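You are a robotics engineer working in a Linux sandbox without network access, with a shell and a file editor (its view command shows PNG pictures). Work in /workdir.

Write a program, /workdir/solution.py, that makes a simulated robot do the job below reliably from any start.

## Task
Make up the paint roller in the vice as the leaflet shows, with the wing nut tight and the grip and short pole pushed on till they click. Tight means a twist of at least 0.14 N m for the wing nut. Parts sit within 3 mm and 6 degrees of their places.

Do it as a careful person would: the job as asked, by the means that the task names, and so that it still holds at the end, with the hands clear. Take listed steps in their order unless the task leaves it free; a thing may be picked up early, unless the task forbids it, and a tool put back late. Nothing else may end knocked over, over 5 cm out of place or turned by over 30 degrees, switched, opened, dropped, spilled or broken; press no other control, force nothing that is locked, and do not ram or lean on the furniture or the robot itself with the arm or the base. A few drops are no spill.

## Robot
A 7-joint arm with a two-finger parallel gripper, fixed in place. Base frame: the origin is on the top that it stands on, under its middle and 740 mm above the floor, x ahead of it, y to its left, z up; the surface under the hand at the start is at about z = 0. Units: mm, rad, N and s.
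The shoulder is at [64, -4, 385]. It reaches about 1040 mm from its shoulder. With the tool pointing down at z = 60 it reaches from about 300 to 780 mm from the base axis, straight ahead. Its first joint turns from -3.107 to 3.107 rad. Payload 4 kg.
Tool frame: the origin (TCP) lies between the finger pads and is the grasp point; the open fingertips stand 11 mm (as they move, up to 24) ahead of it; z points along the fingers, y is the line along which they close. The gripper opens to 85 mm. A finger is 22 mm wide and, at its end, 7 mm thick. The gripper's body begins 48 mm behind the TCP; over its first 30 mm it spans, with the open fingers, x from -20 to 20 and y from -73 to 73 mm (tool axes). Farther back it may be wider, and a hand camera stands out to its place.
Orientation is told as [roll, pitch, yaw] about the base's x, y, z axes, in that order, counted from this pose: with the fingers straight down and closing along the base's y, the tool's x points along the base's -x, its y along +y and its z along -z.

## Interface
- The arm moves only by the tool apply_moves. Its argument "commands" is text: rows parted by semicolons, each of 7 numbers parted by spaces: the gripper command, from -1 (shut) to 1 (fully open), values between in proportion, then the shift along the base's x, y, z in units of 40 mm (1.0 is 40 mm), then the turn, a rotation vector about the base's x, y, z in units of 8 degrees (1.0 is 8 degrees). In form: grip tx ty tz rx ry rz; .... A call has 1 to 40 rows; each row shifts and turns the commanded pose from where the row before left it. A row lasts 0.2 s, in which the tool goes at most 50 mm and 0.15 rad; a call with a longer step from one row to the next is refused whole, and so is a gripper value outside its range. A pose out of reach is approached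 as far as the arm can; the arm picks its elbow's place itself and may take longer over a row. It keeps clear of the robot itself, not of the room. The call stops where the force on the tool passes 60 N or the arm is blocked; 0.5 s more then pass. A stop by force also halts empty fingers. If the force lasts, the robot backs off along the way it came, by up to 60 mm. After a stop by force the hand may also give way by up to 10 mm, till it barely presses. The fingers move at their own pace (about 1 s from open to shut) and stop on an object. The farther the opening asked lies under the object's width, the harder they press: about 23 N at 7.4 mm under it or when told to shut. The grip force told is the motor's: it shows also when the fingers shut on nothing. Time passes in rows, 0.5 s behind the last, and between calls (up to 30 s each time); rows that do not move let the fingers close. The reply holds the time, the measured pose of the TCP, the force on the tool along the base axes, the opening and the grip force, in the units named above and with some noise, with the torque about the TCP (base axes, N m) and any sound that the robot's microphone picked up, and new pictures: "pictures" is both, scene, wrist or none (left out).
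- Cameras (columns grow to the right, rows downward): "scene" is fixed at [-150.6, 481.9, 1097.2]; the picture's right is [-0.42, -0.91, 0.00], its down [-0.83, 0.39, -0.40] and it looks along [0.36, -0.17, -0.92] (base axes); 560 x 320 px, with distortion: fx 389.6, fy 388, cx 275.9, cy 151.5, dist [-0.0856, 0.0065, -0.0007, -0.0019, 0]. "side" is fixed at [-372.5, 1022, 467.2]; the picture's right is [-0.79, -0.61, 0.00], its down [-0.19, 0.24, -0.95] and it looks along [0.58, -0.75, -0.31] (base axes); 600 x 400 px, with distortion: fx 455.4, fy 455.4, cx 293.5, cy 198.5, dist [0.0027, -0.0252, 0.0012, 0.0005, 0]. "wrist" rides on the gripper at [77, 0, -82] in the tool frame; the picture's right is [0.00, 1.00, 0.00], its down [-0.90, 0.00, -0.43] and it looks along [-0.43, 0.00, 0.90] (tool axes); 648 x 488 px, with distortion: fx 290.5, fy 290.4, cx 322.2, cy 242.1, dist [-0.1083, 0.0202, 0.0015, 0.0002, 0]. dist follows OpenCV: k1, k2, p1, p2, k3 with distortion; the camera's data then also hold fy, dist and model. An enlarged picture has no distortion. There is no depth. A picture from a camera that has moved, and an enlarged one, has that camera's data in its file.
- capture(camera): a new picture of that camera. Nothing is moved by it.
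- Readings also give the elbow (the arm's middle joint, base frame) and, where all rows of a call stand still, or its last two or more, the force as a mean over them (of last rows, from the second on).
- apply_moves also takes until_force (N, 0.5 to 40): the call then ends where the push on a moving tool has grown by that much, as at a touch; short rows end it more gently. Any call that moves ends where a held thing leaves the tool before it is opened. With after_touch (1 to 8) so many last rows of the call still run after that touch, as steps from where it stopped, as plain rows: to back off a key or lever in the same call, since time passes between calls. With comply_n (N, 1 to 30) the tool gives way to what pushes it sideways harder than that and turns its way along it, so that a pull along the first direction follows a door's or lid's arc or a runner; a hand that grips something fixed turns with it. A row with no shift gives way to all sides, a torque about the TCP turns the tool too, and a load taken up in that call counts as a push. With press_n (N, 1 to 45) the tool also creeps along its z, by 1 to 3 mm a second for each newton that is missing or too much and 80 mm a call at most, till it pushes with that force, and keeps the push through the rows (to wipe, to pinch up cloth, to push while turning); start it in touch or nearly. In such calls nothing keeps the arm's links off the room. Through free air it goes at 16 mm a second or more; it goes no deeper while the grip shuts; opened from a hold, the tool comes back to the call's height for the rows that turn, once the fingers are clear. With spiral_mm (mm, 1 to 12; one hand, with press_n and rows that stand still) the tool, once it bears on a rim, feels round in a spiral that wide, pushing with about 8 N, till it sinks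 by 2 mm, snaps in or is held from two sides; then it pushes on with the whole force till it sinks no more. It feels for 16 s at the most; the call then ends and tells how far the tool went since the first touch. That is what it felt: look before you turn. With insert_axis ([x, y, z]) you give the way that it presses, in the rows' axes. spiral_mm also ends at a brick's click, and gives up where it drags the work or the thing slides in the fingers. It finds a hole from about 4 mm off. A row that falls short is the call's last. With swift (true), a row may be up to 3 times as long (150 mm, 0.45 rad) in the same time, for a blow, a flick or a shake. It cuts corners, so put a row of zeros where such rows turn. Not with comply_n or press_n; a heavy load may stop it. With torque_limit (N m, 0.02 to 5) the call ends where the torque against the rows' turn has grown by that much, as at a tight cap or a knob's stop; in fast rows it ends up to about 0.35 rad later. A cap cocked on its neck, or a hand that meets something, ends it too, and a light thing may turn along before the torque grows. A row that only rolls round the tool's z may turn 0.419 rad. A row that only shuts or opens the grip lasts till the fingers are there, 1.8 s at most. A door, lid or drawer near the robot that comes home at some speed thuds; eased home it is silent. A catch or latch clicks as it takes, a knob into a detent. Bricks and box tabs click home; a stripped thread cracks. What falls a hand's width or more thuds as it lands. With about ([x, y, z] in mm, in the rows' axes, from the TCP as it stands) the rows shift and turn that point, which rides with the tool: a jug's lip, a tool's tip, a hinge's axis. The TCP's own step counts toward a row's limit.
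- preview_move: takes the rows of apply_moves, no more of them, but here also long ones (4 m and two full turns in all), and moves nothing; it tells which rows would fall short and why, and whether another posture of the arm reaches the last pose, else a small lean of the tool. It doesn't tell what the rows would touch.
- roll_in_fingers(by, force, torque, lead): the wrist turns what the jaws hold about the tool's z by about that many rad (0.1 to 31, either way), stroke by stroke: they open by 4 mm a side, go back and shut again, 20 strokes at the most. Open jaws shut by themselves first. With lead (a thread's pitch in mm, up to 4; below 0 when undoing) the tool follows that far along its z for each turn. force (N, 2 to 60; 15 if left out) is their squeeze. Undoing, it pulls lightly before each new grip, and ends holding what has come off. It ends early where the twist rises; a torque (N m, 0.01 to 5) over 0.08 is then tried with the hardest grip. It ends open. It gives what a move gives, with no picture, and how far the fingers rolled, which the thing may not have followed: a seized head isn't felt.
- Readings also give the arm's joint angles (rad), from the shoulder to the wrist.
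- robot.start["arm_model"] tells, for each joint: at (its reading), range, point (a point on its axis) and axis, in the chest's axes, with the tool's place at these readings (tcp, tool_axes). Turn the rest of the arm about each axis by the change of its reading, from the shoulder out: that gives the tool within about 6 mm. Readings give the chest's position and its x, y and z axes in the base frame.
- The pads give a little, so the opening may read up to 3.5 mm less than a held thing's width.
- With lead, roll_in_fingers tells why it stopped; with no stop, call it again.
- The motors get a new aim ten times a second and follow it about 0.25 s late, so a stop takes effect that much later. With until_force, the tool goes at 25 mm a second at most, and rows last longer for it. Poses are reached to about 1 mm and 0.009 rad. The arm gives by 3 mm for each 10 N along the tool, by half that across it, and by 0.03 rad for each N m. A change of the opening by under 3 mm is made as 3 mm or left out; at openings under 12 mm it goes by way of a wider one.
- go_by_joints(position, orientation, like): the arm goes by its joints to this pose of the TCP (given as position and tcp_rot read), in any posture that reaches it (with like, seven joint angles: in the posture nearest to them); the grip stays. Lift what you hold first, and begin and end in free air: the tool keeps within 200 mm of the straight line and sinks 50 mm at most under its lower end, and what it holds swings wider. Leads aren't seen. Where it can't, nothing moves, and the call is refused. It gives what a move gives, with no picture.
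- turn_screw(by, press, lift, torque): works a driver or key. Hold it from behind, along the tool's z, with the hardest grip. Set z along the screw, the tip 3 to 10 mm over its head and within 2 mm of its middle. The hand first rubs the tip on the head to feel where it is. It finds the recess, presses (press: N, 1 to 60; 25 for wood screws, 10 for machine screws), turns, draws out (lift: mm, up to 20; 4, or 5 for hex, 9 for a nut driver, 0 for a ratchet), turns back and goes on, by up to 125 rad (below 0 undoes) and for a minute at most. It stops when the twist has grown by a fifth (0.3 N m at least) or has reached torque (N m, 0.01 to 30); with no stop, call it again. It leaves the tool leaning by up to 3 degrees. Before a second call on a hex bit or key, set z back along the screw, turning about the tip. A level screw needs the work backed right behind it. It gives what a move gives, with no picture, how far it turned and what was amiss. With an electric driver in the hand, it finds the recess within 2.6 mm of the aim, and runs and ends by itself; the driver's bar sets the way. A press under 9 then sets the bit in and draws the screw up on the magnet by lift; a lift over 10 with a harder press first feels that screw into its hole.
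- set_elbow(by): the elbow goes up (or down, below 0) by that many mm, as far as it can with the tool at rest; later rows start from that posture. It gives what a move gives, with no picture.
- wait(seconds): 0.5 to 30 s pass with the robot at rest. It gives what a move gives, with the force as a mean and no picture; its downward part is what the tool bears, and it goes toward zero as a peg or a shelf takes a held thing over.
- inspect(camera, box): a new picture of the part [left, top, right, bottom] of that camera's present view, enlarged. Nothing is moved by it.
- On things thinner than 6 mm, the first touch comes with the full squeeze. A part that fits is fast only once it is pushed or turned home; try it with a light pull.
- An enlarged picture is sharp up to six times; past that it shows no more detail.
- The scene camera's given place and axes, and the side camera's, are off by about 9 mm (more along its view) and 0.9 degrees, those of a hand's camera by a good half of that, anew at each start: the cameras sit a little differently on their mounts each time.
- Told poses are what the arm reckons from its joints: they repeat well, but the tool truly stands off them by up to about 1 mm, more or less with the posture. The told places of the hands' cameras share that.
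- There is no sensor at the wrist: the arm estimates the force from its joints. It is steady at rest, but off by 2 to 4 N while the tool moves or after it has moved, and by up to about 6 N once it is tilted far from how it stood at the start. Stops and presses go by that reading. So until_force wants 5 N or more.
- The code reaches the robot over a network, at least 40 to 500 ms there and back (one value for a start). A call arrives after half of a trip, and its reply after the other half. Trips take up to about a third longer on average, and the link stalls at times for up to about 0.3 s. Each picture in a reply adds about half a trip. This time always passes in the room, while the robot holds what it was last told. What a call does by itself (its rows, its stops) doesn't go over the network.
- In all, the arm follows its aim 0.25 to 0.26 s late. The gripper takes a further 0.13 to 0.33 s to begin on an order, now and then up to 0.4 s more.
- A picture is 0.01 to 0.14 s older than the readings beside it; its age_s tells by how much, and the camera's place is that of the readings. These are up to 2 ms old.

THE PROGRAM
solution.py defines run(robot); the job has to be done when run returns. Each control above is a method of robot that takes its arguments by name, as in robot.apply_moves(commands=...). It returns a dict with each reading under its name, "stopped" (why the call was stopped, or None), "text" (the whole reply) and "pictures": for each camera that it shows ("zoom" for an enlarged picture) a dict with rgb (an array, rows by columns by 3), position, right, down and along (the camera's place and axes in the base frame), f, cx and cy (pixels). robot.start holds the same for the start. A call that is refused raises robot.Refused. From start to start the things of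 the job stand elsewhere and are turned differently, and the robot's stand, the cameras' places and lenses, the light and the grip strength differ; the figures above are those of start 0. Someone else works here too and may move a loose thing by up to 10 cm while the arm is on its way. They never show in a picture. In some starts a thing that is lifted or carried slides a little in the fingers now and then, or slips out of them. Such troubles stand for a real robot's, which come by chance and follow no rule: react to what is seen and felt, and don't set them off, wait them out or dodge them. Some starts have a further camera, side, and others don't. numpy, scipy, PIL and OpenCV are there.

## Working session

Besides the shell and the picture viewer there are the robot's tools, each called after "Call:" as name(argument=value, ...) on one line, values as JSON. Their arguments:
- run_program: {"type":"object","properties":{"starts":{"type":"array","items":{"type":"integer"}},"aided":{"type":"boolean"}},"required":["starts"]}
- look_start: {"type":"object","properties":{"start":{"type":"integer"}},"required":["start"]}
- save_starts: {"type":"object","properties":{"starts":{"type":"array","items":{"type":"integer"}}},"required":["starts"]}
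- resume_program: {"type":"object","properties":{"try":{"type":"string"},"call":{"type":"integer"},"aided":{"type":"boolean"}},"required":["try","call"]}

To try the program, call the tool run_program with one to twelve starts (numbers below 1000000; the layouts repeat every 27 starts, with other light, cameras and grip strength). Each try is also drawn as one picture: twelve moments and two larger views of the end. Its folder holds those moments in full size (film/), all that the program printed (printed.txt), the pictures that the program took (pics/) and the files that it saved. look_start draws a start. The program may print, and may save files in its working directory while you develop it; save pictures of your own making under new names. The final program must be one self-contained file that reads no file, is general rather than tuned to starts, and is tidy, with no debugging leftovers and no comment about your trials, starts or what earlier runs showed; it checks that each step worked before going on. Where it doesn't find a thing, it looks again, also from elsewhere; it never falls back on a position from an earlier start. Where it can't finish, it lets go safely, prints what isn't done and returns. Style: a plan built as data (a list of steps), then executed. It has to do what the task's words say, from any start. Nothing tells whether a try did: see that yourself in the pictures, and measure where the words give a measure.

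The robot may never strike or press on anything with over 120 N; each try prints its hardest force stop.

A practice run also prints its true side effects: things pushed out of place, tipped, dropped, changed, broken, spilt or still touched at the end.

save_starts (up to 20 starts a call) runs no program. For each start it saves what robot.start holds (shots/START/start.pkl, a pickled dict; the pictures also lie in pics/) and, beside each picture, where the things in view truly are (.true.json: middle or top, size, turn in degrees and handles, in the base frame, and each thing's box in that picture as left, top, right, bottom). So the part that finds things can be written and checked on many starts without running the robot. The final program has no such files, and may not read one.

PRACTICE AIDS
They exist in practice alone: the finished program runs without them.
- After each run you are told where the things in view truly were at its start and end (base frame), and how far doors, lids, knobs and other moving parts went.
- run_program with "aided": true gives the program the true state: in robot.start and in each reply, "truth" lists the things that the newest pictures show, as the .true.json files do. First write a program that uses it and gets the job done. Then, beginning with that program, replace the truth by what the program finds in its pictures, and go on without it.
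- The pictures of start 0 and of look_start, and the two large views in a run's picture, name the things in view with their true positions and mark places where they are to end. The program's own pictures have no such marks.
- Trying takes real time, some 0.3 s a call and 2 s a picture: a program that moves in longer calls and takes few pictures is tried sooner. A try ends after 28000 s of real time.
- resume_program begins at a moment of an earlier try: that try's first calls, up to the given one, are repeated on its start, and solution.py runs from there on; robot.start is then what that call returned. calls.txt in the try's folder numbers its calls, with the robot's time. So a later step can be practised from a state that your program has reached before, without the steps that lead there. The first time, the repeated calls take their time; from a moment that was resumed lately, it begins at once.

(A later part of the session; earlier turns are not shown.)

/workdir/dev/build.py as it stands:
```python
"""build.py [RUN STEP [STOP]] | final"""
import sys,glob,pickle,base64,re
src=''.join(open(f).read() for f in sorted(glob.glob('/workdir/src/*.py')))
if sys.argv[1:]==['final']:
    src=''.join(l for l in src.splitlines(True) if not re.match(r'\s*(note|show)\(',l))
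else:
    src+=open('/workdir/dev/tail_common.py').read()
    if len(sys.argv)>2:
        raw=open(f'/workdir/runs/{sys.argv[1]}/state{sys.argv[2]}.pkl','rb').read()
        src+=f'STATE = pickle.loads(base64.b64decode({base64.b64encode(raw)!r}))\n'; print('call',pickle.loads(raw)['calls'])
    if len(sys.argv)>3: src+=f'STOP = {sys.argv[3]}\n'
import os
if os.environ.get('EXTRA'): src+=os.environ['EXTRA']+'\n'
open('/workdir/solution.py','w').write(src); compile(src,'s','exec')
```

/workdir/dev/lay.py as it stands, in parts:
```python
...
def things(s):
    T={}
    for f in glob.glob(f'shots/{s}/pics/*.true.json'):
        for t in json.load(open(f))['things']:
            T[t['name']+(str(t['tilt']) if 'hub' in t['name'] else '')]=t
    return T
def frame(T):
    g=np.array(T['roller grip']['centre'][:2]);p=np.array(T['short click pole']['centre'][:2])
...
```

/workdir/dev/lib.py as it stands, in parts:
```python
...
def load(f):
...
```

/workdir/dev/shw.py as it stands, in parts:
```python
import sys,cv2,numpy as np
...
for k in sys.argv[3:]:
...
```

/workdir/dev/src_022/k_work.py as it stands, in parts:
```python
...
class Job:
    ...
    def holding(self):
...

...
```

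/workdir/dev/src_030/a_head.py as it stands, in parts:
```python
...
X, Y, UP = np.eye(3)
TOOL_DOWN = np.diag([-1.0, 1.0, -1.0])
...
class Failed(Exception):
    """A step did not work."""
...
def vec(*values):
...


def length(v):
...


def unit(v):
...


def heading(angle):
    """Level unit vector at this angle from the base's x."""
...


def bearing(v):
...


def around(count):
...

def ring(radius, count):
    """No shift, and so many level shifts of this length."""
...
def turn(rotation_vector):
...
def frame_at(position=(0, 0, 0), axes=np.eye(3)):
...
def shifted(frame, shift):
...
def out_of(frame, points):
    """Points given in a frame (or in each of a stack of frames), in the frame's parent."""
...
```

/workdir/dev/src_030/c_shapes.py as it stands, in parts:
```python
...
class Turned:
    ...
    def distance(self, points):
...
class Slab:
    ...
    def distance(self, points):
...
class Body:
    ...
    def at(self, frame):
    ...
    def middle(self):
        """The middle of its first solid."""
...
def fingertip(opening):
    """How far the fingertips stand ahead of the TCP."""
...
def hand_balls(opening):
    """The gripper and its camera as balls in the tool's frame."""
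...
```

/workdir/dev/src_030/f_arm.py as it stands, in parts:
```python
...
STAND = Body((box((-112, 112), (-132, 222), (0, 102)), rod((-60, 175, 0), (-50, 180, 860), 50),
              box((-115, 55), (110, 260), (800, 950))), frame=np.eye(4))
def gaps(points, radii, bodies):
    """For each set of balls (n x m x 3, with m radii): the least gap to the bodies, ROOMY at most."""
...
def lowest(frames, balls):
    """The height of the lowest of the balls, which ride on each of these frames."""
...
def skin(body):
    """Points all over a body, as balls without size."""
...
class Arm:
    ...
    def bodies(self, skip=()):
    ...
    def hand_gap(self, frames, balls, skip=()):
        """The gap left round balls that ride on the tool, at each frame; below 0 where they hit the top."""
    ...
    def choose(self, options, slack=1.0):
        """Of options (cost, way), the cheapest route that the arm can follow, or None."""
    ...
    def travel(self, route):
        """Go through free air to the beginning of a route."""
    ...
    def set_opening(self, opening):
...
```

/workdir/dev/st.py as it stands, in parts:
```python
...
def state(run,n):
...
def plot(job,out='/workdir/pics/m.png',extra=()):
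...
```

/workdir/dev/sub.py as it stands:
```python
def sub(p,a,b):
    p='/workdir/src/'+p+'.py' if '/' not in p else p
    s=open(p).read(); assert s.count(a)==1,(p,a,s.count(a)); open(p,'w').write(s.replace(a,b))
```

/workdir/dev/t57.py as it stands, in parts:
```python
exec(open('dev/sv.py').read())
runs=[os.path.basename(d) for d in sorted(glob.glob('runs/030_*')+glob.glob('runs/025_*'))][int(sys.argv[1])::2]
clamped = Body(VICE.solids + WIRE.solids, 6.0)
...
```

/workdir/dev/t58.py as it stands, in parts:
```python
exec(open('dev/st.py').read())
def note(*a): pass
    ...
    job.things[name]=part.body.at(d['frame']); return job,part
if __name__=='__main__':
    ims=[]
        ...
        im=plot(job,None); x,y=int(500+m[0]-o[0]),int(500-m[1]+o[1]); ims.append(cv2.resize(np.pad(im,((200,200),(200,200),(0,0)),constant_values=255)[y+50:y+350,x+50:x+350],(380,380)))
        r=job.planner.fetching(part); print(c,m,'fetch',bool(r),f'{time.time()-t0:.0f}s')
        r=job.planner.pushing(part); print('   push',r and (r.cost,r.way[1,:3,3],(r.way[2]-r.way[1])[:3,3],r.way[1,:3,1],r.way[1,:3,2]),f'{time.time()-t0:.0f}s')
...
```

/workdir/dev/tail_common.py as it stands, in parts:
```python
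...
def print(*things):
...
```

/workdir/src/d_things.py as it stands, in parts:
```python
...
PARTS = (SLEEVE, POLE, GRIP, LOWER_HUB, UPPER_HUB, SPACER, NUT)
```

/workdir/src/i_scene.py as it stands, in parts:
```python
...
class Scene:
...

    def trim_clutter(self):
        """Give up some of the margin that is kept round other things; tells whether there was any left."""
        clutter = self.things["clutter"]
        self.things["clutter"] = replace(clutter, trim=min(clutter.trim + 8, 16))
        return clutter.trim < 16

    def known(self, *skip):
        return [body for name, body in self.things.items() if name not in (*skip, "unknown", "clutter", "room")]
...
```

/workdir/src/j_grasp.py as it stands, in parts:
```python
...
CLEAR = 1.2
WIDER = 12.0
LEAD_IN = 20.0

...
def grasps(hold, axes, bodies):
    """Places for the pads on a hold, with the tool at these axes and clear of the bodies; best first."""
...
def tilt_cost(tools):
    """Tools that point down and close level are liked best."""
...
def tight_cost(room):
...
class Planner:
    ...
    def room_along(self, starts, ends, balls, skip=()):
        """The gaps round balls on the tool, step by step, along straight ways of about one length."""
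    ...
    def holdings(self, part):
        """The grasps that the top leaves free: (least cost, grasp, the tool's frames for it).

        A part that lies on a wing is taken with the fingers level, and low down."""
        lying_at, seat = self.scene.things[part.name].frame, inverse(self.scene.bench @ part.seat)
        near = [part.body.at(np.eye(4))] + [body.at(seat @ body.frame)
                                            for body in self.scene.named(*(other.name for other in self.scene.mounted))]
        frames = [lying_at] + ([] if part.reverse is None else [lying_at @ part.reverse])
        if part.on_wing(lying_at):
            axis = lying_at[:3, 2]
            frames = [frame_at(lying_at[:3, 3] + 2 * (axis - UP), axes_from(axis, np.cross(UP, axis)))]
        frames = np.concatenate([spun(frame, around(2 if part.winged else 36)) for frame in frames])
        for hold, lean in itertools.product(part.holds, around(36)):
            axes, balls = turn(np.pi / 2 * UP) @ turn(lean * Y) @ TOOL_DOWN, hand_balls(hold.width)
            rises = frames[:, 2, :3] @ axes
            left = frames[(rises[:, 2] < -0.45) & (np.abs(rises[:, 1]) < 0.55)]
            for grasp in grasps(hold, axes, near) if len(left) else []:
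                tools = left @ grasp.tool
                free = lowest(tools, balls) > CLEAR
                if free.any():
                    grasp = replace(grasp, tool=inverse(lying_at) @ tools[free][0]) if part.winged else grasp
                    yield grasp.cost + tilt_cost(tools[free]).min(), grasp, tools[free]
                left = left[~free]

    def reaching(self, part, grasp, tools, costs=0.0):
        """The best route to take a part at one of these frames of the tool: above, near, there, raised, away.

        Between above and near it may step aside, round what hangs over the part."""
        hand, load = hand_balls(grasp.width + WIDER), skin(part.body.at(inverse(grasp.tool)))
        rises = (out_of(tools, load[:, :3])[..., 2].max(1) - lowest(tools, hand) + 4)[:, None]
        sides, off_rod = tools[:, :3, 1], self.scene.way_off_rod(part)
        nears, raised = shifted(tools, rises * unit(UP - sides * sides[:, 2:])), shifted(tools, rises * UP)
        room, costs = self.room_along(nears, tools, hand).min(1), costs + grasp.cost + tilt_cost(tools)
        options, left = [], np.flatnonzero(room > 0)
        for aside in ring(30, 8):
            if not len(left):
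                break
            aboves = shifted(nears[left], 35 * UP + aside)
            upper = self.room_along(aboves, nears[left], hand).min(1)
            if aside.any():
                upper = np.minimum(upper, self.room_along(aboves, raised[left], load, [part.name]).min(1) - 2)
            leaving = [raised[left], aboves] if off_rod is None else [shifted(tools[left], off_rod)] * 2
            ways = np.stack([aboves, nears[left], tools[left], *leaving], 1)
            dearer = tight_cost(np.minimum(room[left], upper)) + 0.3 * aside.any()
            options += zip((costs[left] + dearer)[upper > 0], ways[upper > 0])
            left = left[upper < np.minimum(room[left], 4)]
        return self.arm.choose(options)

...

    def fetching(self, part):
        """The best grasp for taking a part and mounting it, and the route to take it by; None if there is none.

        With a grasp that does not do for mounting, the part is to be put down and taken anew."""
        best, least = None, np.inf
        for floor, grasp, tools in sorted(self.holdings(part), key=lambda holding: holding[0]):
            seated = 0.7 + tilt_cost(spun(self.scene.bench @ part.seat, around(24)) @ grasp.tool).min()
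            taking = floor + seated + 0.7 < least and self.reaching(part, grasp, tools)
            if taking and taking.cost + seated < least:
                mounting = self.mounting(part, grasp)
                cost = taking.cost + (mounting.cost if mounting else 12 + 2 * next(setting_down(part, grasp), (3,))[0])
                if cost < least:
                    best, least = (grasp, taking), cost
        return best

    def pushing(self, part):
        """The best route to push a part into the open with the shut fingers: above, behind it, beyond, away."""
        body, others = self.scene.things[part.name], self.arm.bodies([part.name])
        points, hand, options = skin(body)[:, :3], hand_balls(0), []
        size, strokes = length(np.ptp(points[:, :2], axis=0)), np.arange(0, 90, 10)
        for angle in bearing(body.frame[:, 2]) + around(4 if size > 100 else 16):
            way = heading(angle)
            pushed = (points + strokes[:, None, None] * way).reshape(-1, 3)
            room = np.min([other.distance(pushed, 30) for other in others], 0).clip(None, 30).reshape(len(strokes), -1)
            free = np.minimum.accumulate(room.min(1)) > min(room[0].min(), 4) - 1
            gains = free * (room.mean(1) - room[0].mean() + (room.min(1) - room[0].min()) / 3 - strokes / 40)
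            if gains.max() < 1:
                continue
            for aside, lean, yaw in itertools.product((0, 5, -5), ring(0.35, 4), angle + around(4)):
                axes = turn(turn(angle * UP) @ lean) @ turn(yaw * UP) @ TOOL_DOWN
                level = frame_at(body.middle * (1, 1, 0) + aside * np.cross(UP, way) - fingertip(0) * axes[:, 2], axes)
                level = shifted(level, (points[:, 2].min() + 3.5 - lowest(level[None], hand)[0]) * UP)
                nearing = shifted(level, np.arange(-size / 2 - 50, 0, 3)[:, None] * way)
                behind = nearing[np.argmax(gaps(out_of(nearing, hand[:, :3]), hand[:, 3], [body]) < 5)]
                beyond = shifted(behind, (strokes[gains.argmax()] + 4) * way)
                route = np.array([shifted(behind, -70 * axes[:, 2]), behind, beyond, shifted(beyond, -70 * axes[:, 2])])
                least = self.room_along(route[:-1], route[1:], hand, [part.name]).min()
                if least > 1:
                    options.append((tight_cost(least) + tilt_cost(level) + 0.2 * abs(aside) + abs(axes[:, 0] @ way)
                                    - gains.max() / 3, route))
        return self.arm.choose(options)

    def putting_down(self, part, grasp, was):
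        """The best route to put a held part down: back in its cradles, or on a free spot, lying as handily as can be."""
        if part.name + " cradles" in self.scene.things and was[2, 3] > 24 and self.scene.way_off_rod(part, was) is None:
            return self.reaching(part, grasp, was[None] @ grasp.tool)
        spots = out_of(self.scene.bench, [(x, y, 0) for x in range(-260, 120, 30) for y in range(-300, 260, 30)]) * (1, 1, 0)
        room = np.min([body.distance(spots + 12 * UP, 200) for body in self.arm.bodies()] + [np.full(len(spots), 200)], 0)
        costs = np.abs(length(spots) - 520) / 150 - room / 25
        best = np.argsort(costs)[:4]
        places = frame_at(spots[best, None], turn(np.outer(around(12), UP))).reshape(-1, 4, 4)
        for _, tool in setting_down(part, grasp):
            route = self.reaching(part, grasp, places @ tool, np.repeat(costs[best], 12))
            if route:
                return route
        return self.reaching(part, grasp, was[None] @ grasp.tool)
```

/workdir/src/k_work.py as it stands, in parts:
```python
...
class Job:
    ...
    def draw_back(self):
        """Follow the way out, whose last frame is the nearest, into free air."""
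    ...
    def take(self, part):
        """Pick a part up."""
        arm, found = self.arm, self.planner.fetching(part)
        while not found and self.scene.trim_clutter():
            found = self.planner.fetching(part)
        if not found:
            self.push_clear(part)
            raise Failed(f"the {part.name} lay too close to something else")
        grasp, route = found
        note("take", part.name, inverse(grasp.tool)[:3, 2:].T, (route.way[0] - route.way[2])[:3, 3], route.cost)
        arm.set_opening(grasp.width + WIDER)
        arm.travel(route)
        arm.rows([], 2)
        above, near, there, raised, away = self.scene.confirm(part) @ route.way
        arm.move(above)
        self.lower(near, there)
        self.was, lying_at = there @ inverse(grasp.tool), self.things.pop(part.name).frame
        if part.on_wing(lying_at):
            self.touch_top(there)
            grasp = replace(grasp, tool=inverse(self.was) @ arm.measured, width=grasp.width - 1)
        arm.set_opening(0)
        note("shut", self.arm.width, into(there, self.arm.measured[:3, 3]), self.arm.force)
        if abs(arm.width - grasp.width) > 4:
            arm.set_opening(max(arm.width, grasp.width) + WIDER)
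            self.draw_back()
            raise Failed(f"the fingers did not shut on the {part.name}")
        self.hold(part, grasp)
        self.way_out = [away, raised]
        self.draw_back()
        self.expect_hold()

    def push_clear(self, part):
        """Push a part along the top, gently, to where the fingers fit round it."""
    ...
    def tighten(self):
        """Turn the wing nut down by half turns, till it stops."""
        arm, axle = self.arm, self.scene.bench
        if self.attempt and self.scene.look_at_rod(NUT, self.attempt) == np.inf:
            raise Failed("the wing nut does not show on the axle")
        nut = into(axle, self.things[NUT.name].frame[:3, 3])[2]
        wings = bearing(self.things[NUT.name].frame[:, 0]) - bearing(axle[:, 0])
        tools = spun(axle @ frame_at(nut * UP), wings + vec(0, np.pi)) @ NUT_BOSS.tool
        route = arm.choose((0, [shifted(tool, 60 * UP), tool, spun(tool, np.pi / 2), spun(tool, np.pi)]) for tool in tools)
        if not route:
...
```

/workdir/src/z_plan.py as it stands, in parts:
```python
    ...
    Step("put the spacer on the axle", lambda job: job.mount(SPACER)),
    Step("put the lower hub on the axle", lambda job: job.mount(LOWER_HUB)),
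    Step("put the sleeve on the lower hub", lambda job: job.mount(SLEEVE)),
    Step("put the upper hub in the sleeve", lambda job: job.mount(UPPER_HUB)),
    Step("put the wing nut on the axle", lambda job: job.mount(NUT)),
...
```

```bash
cd /workdir && python3 - <<'EOF'
exec(open('dev/sub.py').read())
sub('j_grasp','''other.distance(pushed, 30) for other in others], 0).clip(None, 30)''','''other.distance(pushed, 50) for other in others], 0).clip(None, 50)''')
sub('j_grasp','''np.arange(0, 90, 10)''','''np.arange(0, 110, 10)''')
EOF
cat > dev/t59.py <<'EOF'
exec(open('dev/st.py').read())
import os
def note(*a): pass
STEP={'spacer':3,'lower hub':4,'sleeve':5,'upper hub':6,'wing nut':7,'grip':9,'pole':10}
RUNS=[os.path.basename(d) for d in sorted(glob.glob('runs/030_*')) if os.path.exists(d+'/state10.pkl')]
def make(seed):
    rng=np.random.default_rng(seed); name=list(STEP)[seed%7]; part=[p for p in PARTS if p.name==name][0]
    run=RUNS[rng.integers(len(RUNS))]; job=state(run,STEP[name]); old=job.things.pop(name)
    goal=out_of(job.scene.bench,part.seat[:3,3]+part.out*part.run)
    others=[replace(b,trim=10) if k=='clutter' else b for k,b in job.things.items()]+[STAND]
    gap=lambda f:min(o.distance(out_of(f,pts),30).min() for o in others)
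    pts=skin(part.body.at(np.eye(4)))[:,:3]
    while True:
        rest=part.rests[0 if part.cradles else rng.integers(len(part.rests))]
        p=(old.middle+rng.random()*(goal-old.middle)+rng.normal(size=3)*45)*(1,1,0)
        yaw=rng.uniform(0,6.3) if not part.cradles else bearing(old.frame[:,2])+np.pi/2+rng.normal()*.25+np.pi*rng.integers(2)
        f=frame_at(p,turn(yaw*UP))@rest
        if gap(f)>0: break
    d=heading(rng.uniform(0,6.3)) if abs(f[2,2])>.9 else unit(np.cross(f[:3,2],UP))*rng.choice([-1,1])
    for k in range(int(rng.uniform(0,60))):
        if gap(shifted(f,d))<0: break
        f=shifted(f,d)
    job.things[name]=part.body.at(f); return job,part,run,gap(f)
if __name__=='__main__':
  for seed in eval(sys.argv[1]):
    job,part,run,g=make(seed); out=[]; t0=time.time()
    for k in range(4):
        r=job.planner.fetching(part)
        while not r and job.scene.trim_clutter(): r=job.planner.fetching(part)
        if r: out.append('ok'); break
        r=job.planner.pushing(part)
        if not r: out.append('STUCK'); break
        s=(r.way[2]-r.way[1])[:3,3]; out.append(f'push{length(s):.0f}')
        job.things[part.name]=part.body.at(shifted(job.things[part.name].frame,s-4*unit(s)))
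    print(seed,part.name,run,'gap %.0f'%g,'axis z %.1f'%job.things[part.name].frame[2,2],*out,f'{time.time()-t0:.0f}s',flush=True)
EOF
(timeout 560 python3 dev/t59.py "range(0,140,2)" > dev/o1.txt 2>&1) & (timeout 560 python3 dev/t59.py "range(1,140,2)" > dev/o2.txt 2>&1); wait; cat dev/o1.txt dev/o2.txt | wc -l;  cat dev/o1.txt dev/o2.txt | grep -i "push\|stuck\|Error"
```

```text
136
4 wing nut 030_start62 gap 0 axis z -1.0 push64 STUCK 11s
10 upper hub 030_start62 gap inf axis z 1.0 STUCK 1s
32 wing nut 030_start64 gap inf axis z -1.0 push34 STUCK 9s
46 wing nut 030_start60 gap inf axis z -1.0 STUCK 1s
52 upper hub 030_start65 gap inf axis z 1.0 STUCK 1s
80 upper hub 030_start65 gap 0 axis z 1.0 push74 STUCK 12s
98 spacer 030_start58 gap 3 axis z 0.0 STUCK 9s
KeyError: 'wing nut'
11 wing nut 030_start55 gap 0 axis z 1.0 STUCK 8s
17 upper hub 030_start62 gap inf axis z 1.0 STUCK 1s
31 upper hub 030_start60 gap 27 axis z 1.0 push34 STUCK 10s
35 spacer 030_start54 gap 0 axis z 1.0 push14 STUCK 20s
39 wing nut 030_start65 gap inf axis z -1.0 STUCK 2s
53 wing nut 030_start62 gap inf axis z -1.0 push34 STUCK 9s
59 upper hub 030_start64 gap 8 axis z -0.3 push64 ok 13s
67 wing nut 030_start64 gap inf axis z 0.0 STUCK 3s
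81 wing nut 030_start54 gap 0 axis z 1.0 push104 ok 14s
95 wing nut 030_start60 gap 0 axis z 0.0 push74 ok 15s
101 upper hub 030_start56 gap 17 axis z 1.0 push54 STUCK 10s
109 wing nut 030_start60 gap 1 axis z -1.0 push74 STUCK 12s
111 pole 030_start60 gap 0 axis z 0.0 STUCK 15s
115 upper hub 030_start61 gap inf axis z 1.0 STUCK 1s
119 spacer 030_start58 gap 18 axis z 0.0 STUCK 12s
123 wing nut 030_start54 gap inf axis z -1.0 STUCK 1s
137 wing nut 030_start60 gap inf axis z -1.0 push14 STUCK 9s
```

```bash
cd /workdir && python3 - <<'EOF'
exec(open('dev/sub.py').read())
sub('j_grasp','''            for grasp in grasps(hold, axes, near) if len(left) else []:
''','''            for grasp in (grasps(hold, axes, near) or grasps(hold, axes, near[:1])) if len(left) else []:
''')
s=open('dev/t59.py').read().replace("old=job.things.pop(name)","old=job.things.pop(name,None) or job.things['grip']")
open('dev/t59.py','w').write(s)
EOF
(timeout 560 python3 dev/t59.py "[4,10,32,46,52,80,98,11,17,31,35,39]" > dev/o1.txt 2>&1) & (timeout 560 python3 dev/t59.py "[53,67,101,109,111,115,119,123,137]" > dev/o2.txt 2>&1); wait; cat dev/o1.txt dev/o2.txt
```

```text
4 wing nut 030_start62 gap 0 axis z -1.0 push64 ok 14s
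10 upper hub 030_start62 gap inf axis z 1.0 ok 2s
32 wing nut 030_start64 gap inf axis z -1.0 ok 3s
46 wing nut 030_start60 gap inf axis z -1.0 ok 3s
52 upper hub 030_start65 gap inf axis z 1.0 ok 2s
80 upper hub 030_start65 gap 0 axis z 1.0 ok 2s
98 spacer 030_start58 gap 3 axis z 0.0 STUCK 10s
11 wing nut 030_start55 gap 0 axis z 1.0 STUCK 8s
17 upper hub 030_start62 gap inf axis z 1.0 ok 2s
31 upper hub 030_start60 gap 27 axis z 1.0 push34 ok 11s
35 spacer 030_start54 gap 0 axis z 1.0 push14 STUCK 19s
39 wing nut 030_start65 gap inf axis z -1.0 ok 4s
53 wing nut 030_start62 gap inf axis z -1.0 ok 3s
67 wing nut 030_start64 gap inf axis z 0.0 ok 1s
101 upper hub 030_start56 gap 17 axis z 1.0 ok 2s
109 wing nut 030_start60 gap 1 axis z -1.0 ok 2s
111 pole 030_start60 gap 0 axis z 0.0 STUCK 16s
115 upper hub 030_start61 gap inf axis z 1.0 ok 1s
119 spacer 030_start58 gap 18 axis z 0.0 STUCK 12s
123 wing nut 030_start54 gap inf axis z -1.0 ok 2s
137 wing nut 030_start60 gap inf axis z -1.0 ok 3s
```

```bash
cd /workdir && cat > dev/t60.py <<'EOF'
__name__='x'
exec(open('dev/t59.py').read())
ims=[]
for seed in eval(sys.argv[1]):
    job,part,run,g=make(seed); m=job.things[part.name].middle; o=job.scene.bench[:3,3]
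    im=plot(job,None); x,y=int(500+m[0]-o[0]),int(500-m[1]+o[1]); cv2.circle(im,(x,y),3,(0,200,0),-1)
    ims.append(cv2.resize(np.pad(im,((200,200),(200,200),(0,0)),constant_values=255)[y:y+400,x:x+400],(380,380)))
cv2.imwrite('pics/m.png',np.hstack(ims))
EOF
python3 dev/t60.py "[98,11,35,111,119]"
```

```text
(no output)
```

View /workdir/pics/m.png

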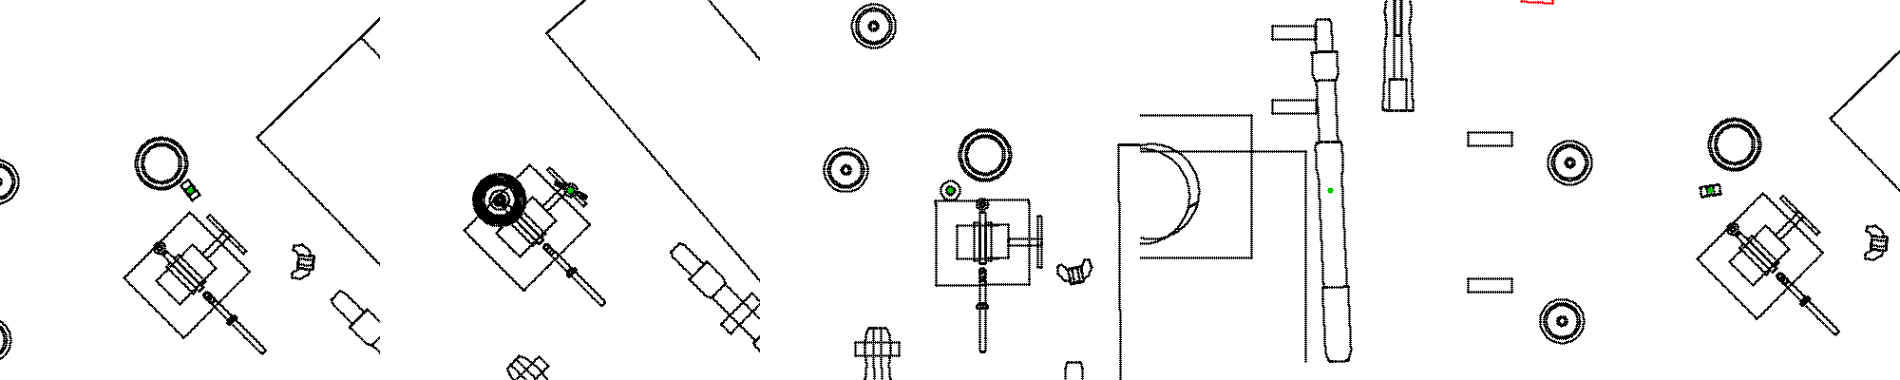

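```bash
cd /workdir && python3 - <<'EOF'
exec(open('dev/sub.py').read())
sub('j_grasp','''itertools.product((0, 5, -5), ring(0.35, 4), angle + around(4))''','''itertools.product((0, 5, -5), ring(0.35, 4) + ring(0.8, 8)[1:], angle + around(4))''')
EOF
(timeout 560 python3 dev/t59.py "[98,11,35]" > dev/o1.txt 2>&1) & (timeout 560 python3 dev/t59.py "[111,119,4]" > dev/o2.txt 2>&1); wait; cat dev/o1.txt dev/o2.txt; EXTRA="LOST=('grip',556)" python3 dev/build.py 025_start29 9 10
```

```text
98 spacer 030_start58 gap 3 axis z 0.0 STUCK 22s
11 wing nut 030_start55 gap 0 axis z 1.0 STUCK 20s
35 spacer 030_start54 gap 0 axis z 1.0 push54 ok 46s
111 pole 030_start60 gap 0 axis z 0.0 STUCK 17s
119 spacer 030_start58 gap 18 axis z 0.0 push14 STUCK 47s
4 wing nut 030_start62 gap 0 axis z -1.0 push64 ok 32s
call 536
```

Call:
resume_program(try="runs/025_start29", call=556, aided=true)

```text
start 29: the program ran to its end; ended at 3486 s after 560 calls; force stops 0; side effects: none; picture: runs/031_start29/film.png
truly, at the start (base frame, mm): spacer bush middle [68.0, 421.0, 5.0], turned 136.0 degrees; roller hub middle [191.0, 515.0, 14.0], turned 88.0 degrees; fleece sleeve middle [413.0, 606.0, 75.0], turned 39.0 degrees; roller hub middle [214.0, 709.0, 14.0], turned 71.0 degrees; wing nut middle [273.0, 630.0, 7.0], turned 129.0 degrees; roller grip middle [201.0, 308.0, 30.0], turned -177.0 degrees; short click pole middle [406.0, 155.0, 30.0], turned -180.0 degrees
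truly, at the end (base frame, mm): spacer bush middle [310.0, 500.0, 60.0], turned 2.0 degrees; roller hub middle [394.0, 551.0, 14.0], turned -92.0 degrees; fleece sleeve middle [312.0, 509.0, 120.0], turned -72.0 degrees; roller hub middle [310.0, 501.0, 211.0], turned -104.0 degrees; wing nut middle [310.0, 500.0, 243.0], turned -171.0 degrees; roller grip middle [368.0, 184.0, 14.0], turned -4.0 degrees; short click pole middle [406.0, 155.0, 30.0], turned -180.0 degrees; leaflet middle [558.0, 337.0, 133.0], turned -87.0 degrees
truly, parts that move: right window turns from 0 (shut) to 40 (open) degrees: 0 at the start, 0 to 0 on the way, 0 at the end
Trouble, trying to push the grip on till it clicks: the grip lay too close to something else.
Trouble, trying to push the grip on till it clicks: the grip lay too close to something else.
Trouble, trying to push the grip on till it clicks: the hand cannot get at the grip.
Trouble, trying to push the grip on till it clicks: the hand cannot get at the grip.
Trouble, trying to push the grip on till it clicks: the hand cannot get at the grip.
Trouble, trying to push the grip on till it clicks: the hand cannot get at the grip.
Trouble, trying to push the grip on till it clicks: the hand cannot get at the grip.
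Trouble, trying to push the grip on till it clicks: the hand cannot get at the grip.
Trouble, trying to push the grip on till it clicks: the hand cannot get at the grip.
Trouble, trying to push the grip on till it clicks: the hand cannot get at the grip.
Trouble, trying to push the grip on till it clicks: the hand cannot get at the grip.
Trouble, trying to push the grip on till it clicks: the hand cannot get at the grip.
Not done: push the grip on till it clicks; push the pole in till it clicks.
```

```bash
cd /workdir && grep -v "press\|stroke\|nip" runs/031_start29/log.txt | cut -c1-230 | head -60; echo ......; grep -v "press\|stroke\|nip" runs/025_start29/log.txt | sed -n '/step 4/,/step 7/p' | cut -c1-200
```

```text
[397s c556] ==== step 9 push the grip on till it clicks t 1531.1
[397s c556] to drop []
[401s c561] seat grip [ 0.26 -0.78  0.92] [-0. -1. -0.] 0.07
          show 1 [310.89 328.9  147.51] []
[441s c593] examine pole [407.09 154.48  30.  ] [ 0. -1.  0.] 0.72 [0.65, 0.28, 0.12, 0.09, 0.09, 0.09]
          show 2 [407.09 154.48  30.  ] [([406.0, 155.0, 30.0], -180.0, 90)]
[461s c601] examine grip [373.19 282.49  14.69] [-0.03 -1.    0.02] 0.74 [0.71, 0.71, 0.18, 0.14, 0.14, 0.12]
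          show 3 [373.19 282.49  14.69] [([372.0, 282.0, 15.0], -3.0, 89)]
[494s c601] push grip [[338.49 201.63  95.57] [362.48 200.9   29.82] [362.91 214.89  29.82] [338.91 215.62  95.57]] [ 0.34 -0.01 -0.94]
[506s c616] 
[506s c616] Trouble, trying to push the grip on till it clicks: the grip lay too close to something else.
[509s c620] seat grip [ 0.94  0.82 34.5 ] [ 0.01 -1.    0.01] 0.17
          show 4 [312.38 295.32 149.6 ] []
[550s c653] examine pole [406.96 154.74  30.  ] [ 0. -1.  0.] 0.7 [0.63, 0.3, 0.13, 0.08, 0.08, 0.07]
          show 5 [406.96 154.74  30.  ] [([406.0, 155.0, 30.0], -180.0, 90)]
[568s c660] examine grip [374.51 289.76  14.51] [-0.05 -1.    0.02] 0.75 [0.64, 0.64, 0.16, 0.15, 0.14, 0.14]
          show 6 [374.51 289.76  14.51] [([373.0, 289.0, 14.0], -4.0, 89)]
[597s c660] push grip [[379.86 392.07  94.  ] [378.61 368.1   28.25] [373.18 264.24  28.25] [374.43 288.21  94.  ]] [-0.02 -0.34 -0.94]
[611s c674] 
[611s c674] Trouble, trying to push the grip on till it clicks: the grip lay too close to something else.
[613s c678] seat grip [-1.25  0.32  0.36] [ 0.01 -1.   -0.  ] 0.05
          show 7 [310.27 329.45 148.59] []
[654s c713] examine pole [407.11 154.87  30.  ] [ 0. -1.  0.] 0.7 [0.67, 0.21, 0.13, 0.09, 0.08, 0.07]
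          show 8 [407.11 154.87  30.  ] [([406.0, 155.0, 30.0], -180.0, 90)]
[673s c721] examine grip [368.78 184.12  14.51] [-0.04 -1.    0.02] 0.74 [0.63, 0.54, 0.17, 0.14, 0.12, 0.07]
          show 9 [368.78 184.12  14.51] [([368.0, 184.0, 14.0], -4.0, 89)]
[704s c721] 
[704s c721] Trouble, trying to push the grip on till it clicks: the hand cannot get at the grip.
[711s c724] seat grip [ 1.77 -0.99  0.35] [ 0.01 -1.   -0.  ] 0.11
          show 10 [313.22 329.48 147.15] []
[750s c756] examine pole [407.07 154.81  30.  ] [ 0. -1.  0.] 0.68 [0.61, 0.24, 0.13, 0.11, 0.08, 0.07]
          show 11 [407.07 154.81  30.  ] [([406.0, 155.0, 30.0], -180.0, 90)]
[768s c763] examine grip [368.81 183.99  14.51] [-0.04 -1.    0.02] 0.71 [0.67, 0.66, 0.17, 0.15, 0.11, 0.07]
          show 12 [368.81 183.99  14.51] [([368.0, 184.0, 14.0], -4.0, 89)]
[798s c763] 
[798s c763] Trouble, trying to push the grip on till it clicks: the hand cannot get at the grip.
[805s c766] seat grip [-0.36 -0.53  0.71] [ 0. -1. -0.] 0.03
          show 13 [310.58 329.11 147.78] []
[847s c801] examine pole [407.13 155.1   30.  ] [ 0. -1.  0.] 0.68 [0.65, 0.23, 0.11, 0.11, 0.09, 0.08]
          show 14 [407.13 155.1   30.  ] [([406.0, 155.0, 30.0], -180.0, 90)]
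[866s c808] examine grip [368.68 183.78  14.69] [-0.04 -1.    0.02] 0.72 [0.65, 0.65, 0.18, 0.16, 0.12, 0.11]
          show 15 [368.68 183.78  14.69] [([368.0, 184.0, 14.0], -4.0, 89)]
[897s c808] 
[897s c808] Trouble, trying to push the grip on till it clicks: the hand cannot get at the grip.
[905s c812] seat grip [-0.28 -0.21 14.5 ] [ 0.01 -1.    0.  ] 0.1
          show 16 [311.05 315.32 148.22] []
[948s c845] examine pole [406.93 154.62  30.  ] [ 0. -1.  0.] 0.7 [0.65, 0.24, 0.12, 0.08, 0.07, 0.07]
          show 17 [406.93 154.62  30.  ] [([406.0, 155.0, 30.0], -180.0, 90)]
[968s c853] examine grip [368.84 183.98  14.69] [-0.04 -1.    0.02] 0.72 [0.66, 0.65, 0.15, 0.14, 0.11, 0.09]
          show 18 [368.84 183.98  14.69] [([368.0, 184.0, 14.0], -4.0, 89)]
[997s c853] 
[997s c853] Trouble, trying to push the grip on till it clicks: the hand cannot get at the grip.
[1004s c856] seat grip [-0.77  0.1   0.04] [ 0.01 -1.   -0.  ] 0.05
          show 19 [310.51 329.77 148.44] []
[1048s c887] examine pole [406.96 154.58  30.  ] [ 0. -1.  0.] 0.73 [0.63, 0.23, 0.13, 0.11, 0.1, 0.09]
          show 20 [406.96 154.58  30.  ] [([406.0, 155.0, 30.0], -180.0, 90)]
[1070s c895] examine grip [368.68 183.92  14.69] [-0.04 -1.    0.02] 0.72 [0.61, 0.6, 0.15, 0.13, 0.12, 0.12]
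          show 21 [368.68 183.92  14.69] [([368.0, 184.0, 14.0], -4.0, 89)]
[1097s c895] 
[1097s c895] Trouble, trying to push the grip on till it clicks: the hand cannot get at the grip.
......
[710s c158] ==== step 4 put the lower hub on the axle t 478.8
[733s c158] take lower hub [[-0.64 -0.   -0.77] [15.96 -0.   31.15]] [ 0.    0.   56.38] 2.85
[761s c167] confirm lower hub [192.15 516.6   14.01] [0.16 0.02 0.01] 0 0.85
          show 12 [192.15 516.6   14.01] [([191.0, 515.0, 14.0], 88.0, 0)]
[764s c176] shut 35.9 [-0.36  0.01 -0.18] [ 0.23 -0.12  1.59]
[767s c178] bring 1.11 [310.23 501.36  65.49]
[771s c181]     apply_moves  thud [228.1, 545.4, 187.1] [-1.6, -1.5, 0.2]
[771s c181] DROPPED lower hub [228.1 545.4 187.1]
[771s c181] 
[771s c181] Trouble, trying to put the lower hub on the axle: dropped for practice.
[778s c188] seat lower hub [ 0.08 -0.73 42.73] [-0. -0.  1.] 0.15
          show 13 [310.34 500.57 122.22] []
[859s c219] examine sleeve [413.94 606.61  75.  ] [0. 0. 1.] 0.5 [0.5]
          show 14 [413.94 606.61  75.  ] [([413.0, 606.0, 75.0], 39.0, 0)]
[930s c227] examine pole [406.99 154.89  30.  ] [ 0. -1.  0.] 0.58 [0.58, 0.29, 0.29, 0.18, 0.18, 0.17]
          show 15 [406.99 154.89  30.  ] [([406.0, 155.0, 30.0], -180.0, 90)]
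[970s c235] examine grip [201.35 308.49  30.  ] [ 0. -1.  0.] 0.75 [0.75, 0.75, 0.36, 0.32, 0.3, 0.25]
          show 16 [201.35 308.49  30.  ] [([201.0, 308.0, 30.0], -177.0, 90)]
[993s c242] examine lower hub [214.56 710.03  14.  ] [ 0. -0. -1.] 0.76 [0.76, 0.25, 0.19, 0.18, 0.17, 0.17]
          show 17 [214.56 710.03  14.  ] [([214.0, 709.0, 14.0], 71.0, 180)]
[1017s c249] examine upper hub [235.94 555.37  20.  ] [-0.07 -0.95 -0.31] 0.68 [0.68, 0.68, 0.2, 0.16, 0.15, 0.14]
          show 18 [235.94 555.37  20.  ] [([235.0, 554.0, 20.0], -56.0, 108)]
[1094s c257] examine wing nut [271.58 628.82   7.  ] [0.78 0.63 0.  ] 0.52 [0.49, 0.49, 0.48, 0.18, 0.17, 0.16]
          show 19 [271.58 628.82   7.  ] [([273.0, 630.0, 7.0], 129.0, 90)]
[1176s c257] take lower hub [[-0.77 -0.   -0.64] [ 3.06  0.   11.57]] [-7.78  0.99 81.91] 3.2
[1186s c266] confirm lower hub [235.89 554.76  20.03] [-0.05 -0.62  0.03] 0 0.85
          show 20 [235.89 554.76  20.03] [([235.0, 554.0, 20.0], -56.0, 108)]
[1190s c275] shut 45.5 [0.26 0.18 0.1 ] [-1.08  0.33  1.48]
[1194s c277] bring 1.58 [310.23 501.36  65.49]
[1207s c283] in hand lower hub [-0.35  0.02  0.04] [ 0.16 15.22 -0.22] [-0.5  -0.9   0.01] 0.56 0.82
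          show 21 [313.79 499.22 284.95] [([314.0, 499.0, 284.0], 133.0, 16)]
[1208s c283] bring 2.25 [310.23 501.36  65.49]
[1211s c286] in hand lower hub [ 0.09  0.03 -0.11] [ 0.01 -0.06 -0.01] [-0.21 -0.83  0.  ] 0.46 0.8
          show 22 [310.06 501.51 284.08] [([310.0, 501.0, 283.0], 148.0, 0)]
[1223s c293] thread [0. 0. 0.] 0.28
[1228s c301] seat lower hub [ 0.71 -0.21 -0.43] [-0.01 -0.    1.  ] 0.82
          show 23 [310.85 501.11  79.06] [([310.0, 501.0, 79.0], 149.0, 0)]
[1229s c301] ==== step 5 put the sleeve on the lower hub t 882.8
[1233s c301] take sleeve [[ -0.   -0.   -1. ] [ -0.   -0.  141.6]] [ 0.    0.   65.34] 1.04
[1240s c309] confirm sleeve [413.32 606.25  75.51] [-0.62 -0.36  0.51] 0 0.54
          show 24 [413.32 606.25  75.51] [([413.0, 606.0, 75.0], 39.0, 0)]
[1244s c318] shut 52.8 [-0.56 -0.02 -0.29] [0.2 0.2 2.3]
[1247s c320] bring 0.31 [310.24 501.36  73.49]
[1265s c324] in hand sleeve [ 0.32 -0.23  0.48] [-0.41  0.21  0.  ] [ 0.12  0.22 -0.  ] 0.56 0.54
          show 25 [310.58 500.79 345.45] [([310.0, 500.0, 345.0], -70.0, 1)]
[1280s c331] thread [0. 0. 0.] -0.56
[1291s c339] seat sleeve [ 2.23 -0.09 -0.74] [-0.01  0.    1.  ] 0.48
          show 26 [311.91 501.45 147.74] [([311.0, 501.0, 148.0], -71.0, 0)]
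[1291s c339] ==== step 6 put the upper hub in the sleeve t 982.1
[1296s c339] take upper hub [[ 0. -0.  1.] [-0. -0. 14.]] [ 0.    0.   44.71] 2.41
[1301s c346] confirm upper hub [214.02 709.64  14.13] [-0.54 -0.39  0.13] 0 0.88
          show 27 [214.02 709.64  14.13] [([214.0, 709.0, 14.0], 71.0, 180)]
[1305s c355] shut 46.0 [ 0.09 -0.05  0.13] [-0.1   0.94  2.22]
[1307s c357] bring 0.51 [310.37 501.27 231.49]
[1316s c362] in hand upper hub [-0.28 -0.03 -0.54] [ 0.4   0.57 -0.  ] [ 0.26 -0.94 -0.01] 0.73 0.8
          show 28 [310.63 500.66 285.01] [([310.0, 500.0, 285.0], -104.0, 179)]
[1321s c365] thread [0. 0. 0.] 0.26
[1330s c374] seat upper hub [0.27 0.15 1.25] [ 0.01 -0.01 -1.  ] 0.88
          show 29 [310.82 501.01 216.24] [([310.0, 500.0, 217.0], -104.0, 180)]
[1330s c374] ==== step 7 put the wing nut on the axle t 1063.0
```

```bash
cd /workdir && python3 - <<'EOF'
import pickle,glob
for f in ['runs/025_start29/show036.pkl']+sorted(glob.glob('runs/031_start29/show*.pkl'))[:3]:
    d=pickle.load(open(f,'rb')); print(f,[(t['name'],t['centre']) for t in d['truth']])
EOF
ls runs/031_start29/pics | head -12; python3 dev/shw.py 031_start29 480 p566 p571 3 9
```

```text
runs/025_start29/show036.pkl [('spacer bush', [310.0, 501.0, 60.0]), ('roller hub', [310.0, 501.0, 79.0]), ('fleece sleeve', [311.0, 501.0, 148.0]), ('roller hub', [310.0, 500.0, 217.0]), ('wing nut', [310.0, 500.0, 243.0]), ('roller grip', [376.0, 282.0, 15.0]), ('short click pole', [406.0, 155.0, 30.0]), ('leaflet', [558.0, 337.0, 133.0])]
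runs/031_start29/show001.pkl [('spacer bush', [310.0, 500.0, 60.0]), ('roller hub', [394.0, 551.0, 14.0]), ('fleece sleeve', [312.0, 509.0, 120.0]), ('roller hub', [310.0, 501.0, 211.0]), ('wing nut', [310.0, 500.0, 243.0]), ('roller grip', [372.0, 282.0, 15.0]), ('short click pole', [406.0, 155.0, 30.0]), ('leaflet', [558.0, 337.0, 133.0])]
runs/031_start29/show002.pkl [('spacer bush', [310.0, 500.0, 60.0]), ('roller hub', [394.0, 551.0, 14.0]), ('fleece sleeve', [312.0, 509.0, 120.0]), ('roller hub', [310.0, 501.0, 211.0]), ('wing nut', [310.0, 500.0, 243.0]), ('roller grip', [372.0, 282.0, 15.0]), ('short click pole', [406.0, 155.0, 30.0]), ('leaflet', [558.0, 337.0, 133.0])]
runs/031_start29/show003.pkl [('spacer bush', [310.0, 500.0, 60.0]), ('roller hub', [394.0, 551.0, 14.0]), ('fleece sleeve', [312.0, 509.0, 120.0]), ('roller hub', [310.0, 501.0, 211.0]), ('wing nut', [310.0, 500.0, 243.0]), ('roller grip', [372.0, 282.0, 15.0]), ('short click pole', [406.0, 155.0, 30.0]), ('leaflet', [558.0, 337.0, 133.0])]
1001_zoom.json
1001_zoom.png
1005_zoom.json
1005_zoom.png
1008_zoom.json
1008_zoom.png
1012_wrist.json
1012_wrist.png
1015_wrist.json
1015_wrist.png
1020_wrist.json
1020_wrist.pngTraceback (most recent call last):
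  File "/workdir/dev/shw.py", line 4, in <module>
    i=cv2.imread(f'/workdir/runs/{run}/show{int(k):03d}.jpg') if k[0]!='p' else cv2.resize(cv2.imread(__import__('glob').glob(f'/workdir/runs/{run}/pics/{int(k[1:]):03d}_*.png')[0]),(648,488))
                                                                                                      ~~~~~~~~~~~~~~~~~~~~~~~~~~~~~~~~~~~~~~~~~~~~~~~~~~~~~~~~~~~~~~~~~~~~~~~~~~~^^^
IndexError: list index out of range
```

```bash
cd /workdir && python3 - <<'EOF'
exec(open('dev/sub.py').read())
s=open('src/j_grasp.py').read()
a=s.index('    def pushing(self, part):'); b=s.index('    def putting_down(')
s=s[:a]+'''    def ways_clear(self, part):
        """Level shifts of a part that nothing is in the way of, and after which the fingers fit better: (cost, shift)."""
        body, others = self.scene.things[part.name], self.arm.bodies([part.name])
        points, strokes = skin(body)[:, :3], np.arange(0, 130, 10)[:, None]
        holdings = sorted(self.holdings(part), key=lambda holding: holding[0])[:4]
        for angle in bearing(body.frame[:, 2]) + around(4 if np.ptp(points[:, :2], axis=0).max() > 85 else 16):
            shifts, fits = strokes * heading(angle), []
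            room = gaps(points + shifts[:, None], 0 * points[:, 0], others)
            shifts = shifts[np.minimum.accumulate(room) > min(room[0] - 3, 2)]
            for _, grasp, tools in holdings:
                there = shifted(tools[np.argsort(tilt_cost(tools))[:10], None], shifts)
                fits.append(self.arm.hand_gap(there.reshape(-1, 4, 4), hand_balls(grasp.width), [part.name], -np.inf)
                            .reshape(there.shape[:2]).max(0))
            fits = np.minimum(np.max(fits, 0), 18)
            costs = length(shifts) / 30 - fits / 3
            if fits[costs.argmin()] > fits[0] + 3:
                yield costs.min(), shifts[costs.argmin()]

    def pushing(self, part):
        """The best route to move a part into the open with the shut fingers: above, at it, beyond, away.

        They push it from behind, or roll it from on top."""
        body, hand, options = self.scene.things[part.name], hand_balls(0), []
        heights = skin(body)[:, 2]
        for cost, shift in self.ways_clear(part):
            way, angle = unit(shift), bearing(shift)
            rolls = not part.winged and length(np.cross(body.frame[:3, 2], np.cross(way, UP))) < 0.35
            for aside, lean, yaw in itertools.product((0, 5, -5), ring(0.35, 4) + ring(0.8, 8)[1:], angle + around(4)):
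                axes = turn(turn(angle * UP) @ lean) @ turn(yaw * UP) @ TOOL_DOWN
                level = frame_at(body.middle * (1, 1, 0) + aside * np.cross(UP, way) - fingertip(0) * axes[:, 2], axes)
                level = shifted(level, (heights.min() + 3.5 - lowest(level[None], hand)[0]) * UP)
                nearings = [(shifted(level, np.arange(-240, 0, 3)[:, None] * way), 5, shift + 4 * way, abs(axes[:, 0] @ way))]
                if rolls and abs(axes[:, 0] @ way) > 0.99:
                    nearings.append((shifted(level, np.arange(70, 0, -1)[:, None] * UP - 8 * way), 0.5, 34 * way, 1.5))
                for nearing, gap, stroke, dearer in nearings:
                    at = nearing[np.argmax(gaps(out_of(nearing, hand[:, :3]), hand[:, 3], [body]) < gap)]
                    route = shifted(at, np.array([-70 * axes[:, 2], 0 * X, stroke, stroke - 70 * axes[:, 2]]))
                    least = self.room_along(route[:-1], route[1:], hand, [part.name]).min()
                    if least > 1:
                        options.append((cost + dearer + tight_cost(least) + tilt_cost(level) + 0.2 * abs(aside), route))
        return self.arm.choose(options)

'''+s[b:]
open('src/j_grasp.py','w').write(s)
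sub('j_grasp','self.arm.hand_gap(there.reshape(-1, 4, 4), hand_balls(grasp.width), [part.name], -np.inf)\n                            .reshape(there.shape[:2]).max(0))',
 'self.arm.hand_gap(there.reshape(-1, 4, 4), hand_balls(grasp.width), [part.name])\n                            .reshape(there.shape[:2]).max(0))')
sub('j_grasp','def reaching(self, part, grasp, tools, costs=0.0):','def reaching(self, part, grasp, tools, costs=0.0, wider=WIDER):')
sub('j_grasp','hand, load = hand_balls(grasp.width + WIDER), skin','hand, load = hand_balls(grasp.width + wider), skin')
sub('j_grasp','def fetching(self, part):','def fetching(self, part, wider):')
sub('j_grasp','self.reaching(part, grasp, tools)\n','self.reaching(part, grasp, tools, wider=wider)\n')
sub('j_grasp','WIDER = 12.0\n','WIDER, BARELY_WIDER = 12.0, 5.0       # how much the fingers open beyond the width of a part\n')
sub('k_work','''        arm, found = self.arm, self.planner.fetching(part)
        while not found and self.scene.trim_clutter():
            found = self.planner.fetching(part)
        if not found:
            self.push_clear(part)
            raise Failed(f"the {part.name} lay too close to something else")
        grasp, route = found
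''','''        for wider, trim in ((WIDER, 0), (WIDER, 8), (BARELY_WIDER, 16)):
            self.things["clutter"] = replace(self.things["clutter"], trim=trim)
            found = self.planner.fetching(part, wider)
            if found:
                break
        else:
            self.push_clear(part)
            raise Failed(f"the {part.name} lay too close to something else")
        arm, (grasp, route) = self.arm, found
''')
sub('k_work','''        arm.set_opening(grasp.width + WIDER)
        arm.travel(route)''','''        arm.set_opening(grasp.width + wider)
        arm.travel(route)''')
sub('k_work','''            arm.set_opening(max(arm.width, grasp.width) + WIDER)
            self.draw_back()''','''            arm.set_opening(max(arm.width, grasp.width) + wider)
            self.draw_back()''')
sub('i_scene','''    def trim_clutter(self):
        """Give up some of the margin that is kept round other things; tells whether there was any left."""
        clutter = self.things["clutter"]
        self.things["clutter"] = replace(clutter, trim=min(clutter.trim + 8, 16))
        return clutter.trim < 16

''','')
s=open('dev/t59.py').read()
s=s.replace('''        r=job.planner.fetching(part)
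        while not r and job.scene.trim_clutter(): r=job.planner.fetching(part)
        if r: out.append('ok'); break
''','''        for wider, trim in ((WIDER, 0), (WIDER, 8), (BARELY_WIDER, 16)):
            job.things["clutter"] = replace(job.things["clutter"], trim=trim); r=job.planner.fetching(part,wider)
            if r: break
        if r: out.append(f'ok{trim}'); break
''').replace("out.append(f'push{length(s):.0f}')","roll=r.way[1,2,3]-24>job.things[part.name].middle[2]+4; s=s*(.6 if roll else 1); out.append(f'{\"roll\" if roll else \"push\"}{length(s):.0f}')")
s=s.replace("    job,part,run,g=make(seed); out","    job,part,run,g=make(seed) if isinstance(seed,int) else real(*seed); out")
s=s.replace("if __name__=='__main__':","""def real(run,n,name,src=None):
    job=state(run,n); part=[p for p in PARTS if p.name==name][0]
    for f in sorted(glob.glob(f'runs/{src or run}/show*.pkl'))[::-1]:
        d=pickle.load(open(f,'rb'))
        if d['name'][:2]==['examine',name] and any(name.split()[-1] in t['name'] and length(vec(*t['centre'])-part.body.at(d['frame']).middle)<8 for t in d['truth']): break
    job.things[name]=part.body.at(d['frame']); return job,part,run,0
if __name__=='__main__':""")
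open('dev/t59.py','w').write(s)
EOF
(timeout 560 python3 dev/t59.py "[98,11,35,('025_start29',9,'grip'),('025_start29',9,'grip','031_start29')]" > dev/o1.txt 2>&1) & (timeout 560 python3 dev/t59.py "[111,119,4,31,('025_start40',7,'wing nut')]" > dev/o2.txt 2>&1); wait; cat dev/o1.txt dev/o2.txt
```

```text
98 spacer 030_start58 gap 3 axis z 0.0 push34 ok0 29s
11 wing nut 030_start55 gap 0 axis z 1.0 STUCK 29s
35 spacer 030_start54 gap 0 axis z 1.0 STUCK 39s
('025_start29', 9, 'grip') grip 025_start29 gap 0 axis z 0.0 push84 ok0 32s
('025_start29', 9, 'grip', '031_start29') grip 025_start29 gap 0 axis z 0.0 ok16 15s
111 pole 030_start60 gap 0 axis z 0.0 ok16 14s
119 spacer 030_start58 gap 18 axis z 0.0 STUCK 29s
4 wing nut 030_start62 gap 0 axis z -1.0 push84 ok0 39s
31 upper hub 030_start60 gap 27 axis z 1.0 push54 ok0 31s
('025_start40', 7, 'wing nut') wing nut 025_start40 gap 0 axis z 0.0 push64 ok0 31s
```

```bash
cd /workdir && python3 - <<'EOF'
exec(open('dev/sub.py').read())
sub('j_grasp','there = shifted(tools[np.argsort(tilt_cost(tools))[:10], None], shifts)','there = shifted(tools[::1 + len(tools) // 16, None], shifts)')
sub('j_grasp','key=lambda holding: holding[0])[:4]','key=lambda holding: holding[0])[:12:2]')
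EOF
(timeout 560 python3 dev/t59.py "[98,11,35,('025_start29',9,'grip')]" > dev/o1.txt 2>&1) & (timeout 560 python3 dev/t59.py "[119,4,31,('025_start40',7,'wing nut')]" > dev/o2.txt 2>&1); wait; cat dev/o1.txt dev/o2.txt
```

```text
98 spacer 030_start58 gap 3 axis z 0.0 STUCK 23s
11 wing nut 030_start55 gap 0 axis z 1.0 STUCK 31s
35 spacer 030_start54 gap 0 axis z 1.0 STUCK 42s
('025_start29', 9, 'grip') grip 025_start29 gap 0 axis z 0.0 push84 ok0 36s
119 spacer 030_start58 gap 18 axis z 0.0 push14 STUCK 52s
4 wing nut 030_start62 gap 0 axis z -1.0 push54 STUCK 45s
31 upper hub 030_start60 gap 27 axis z 1.0 push54 ok0 32s
('025_start40', 7, 'wing nut') wing nut 025_start40 gap 0 axis z 0.0 push64 ok0 34s
```

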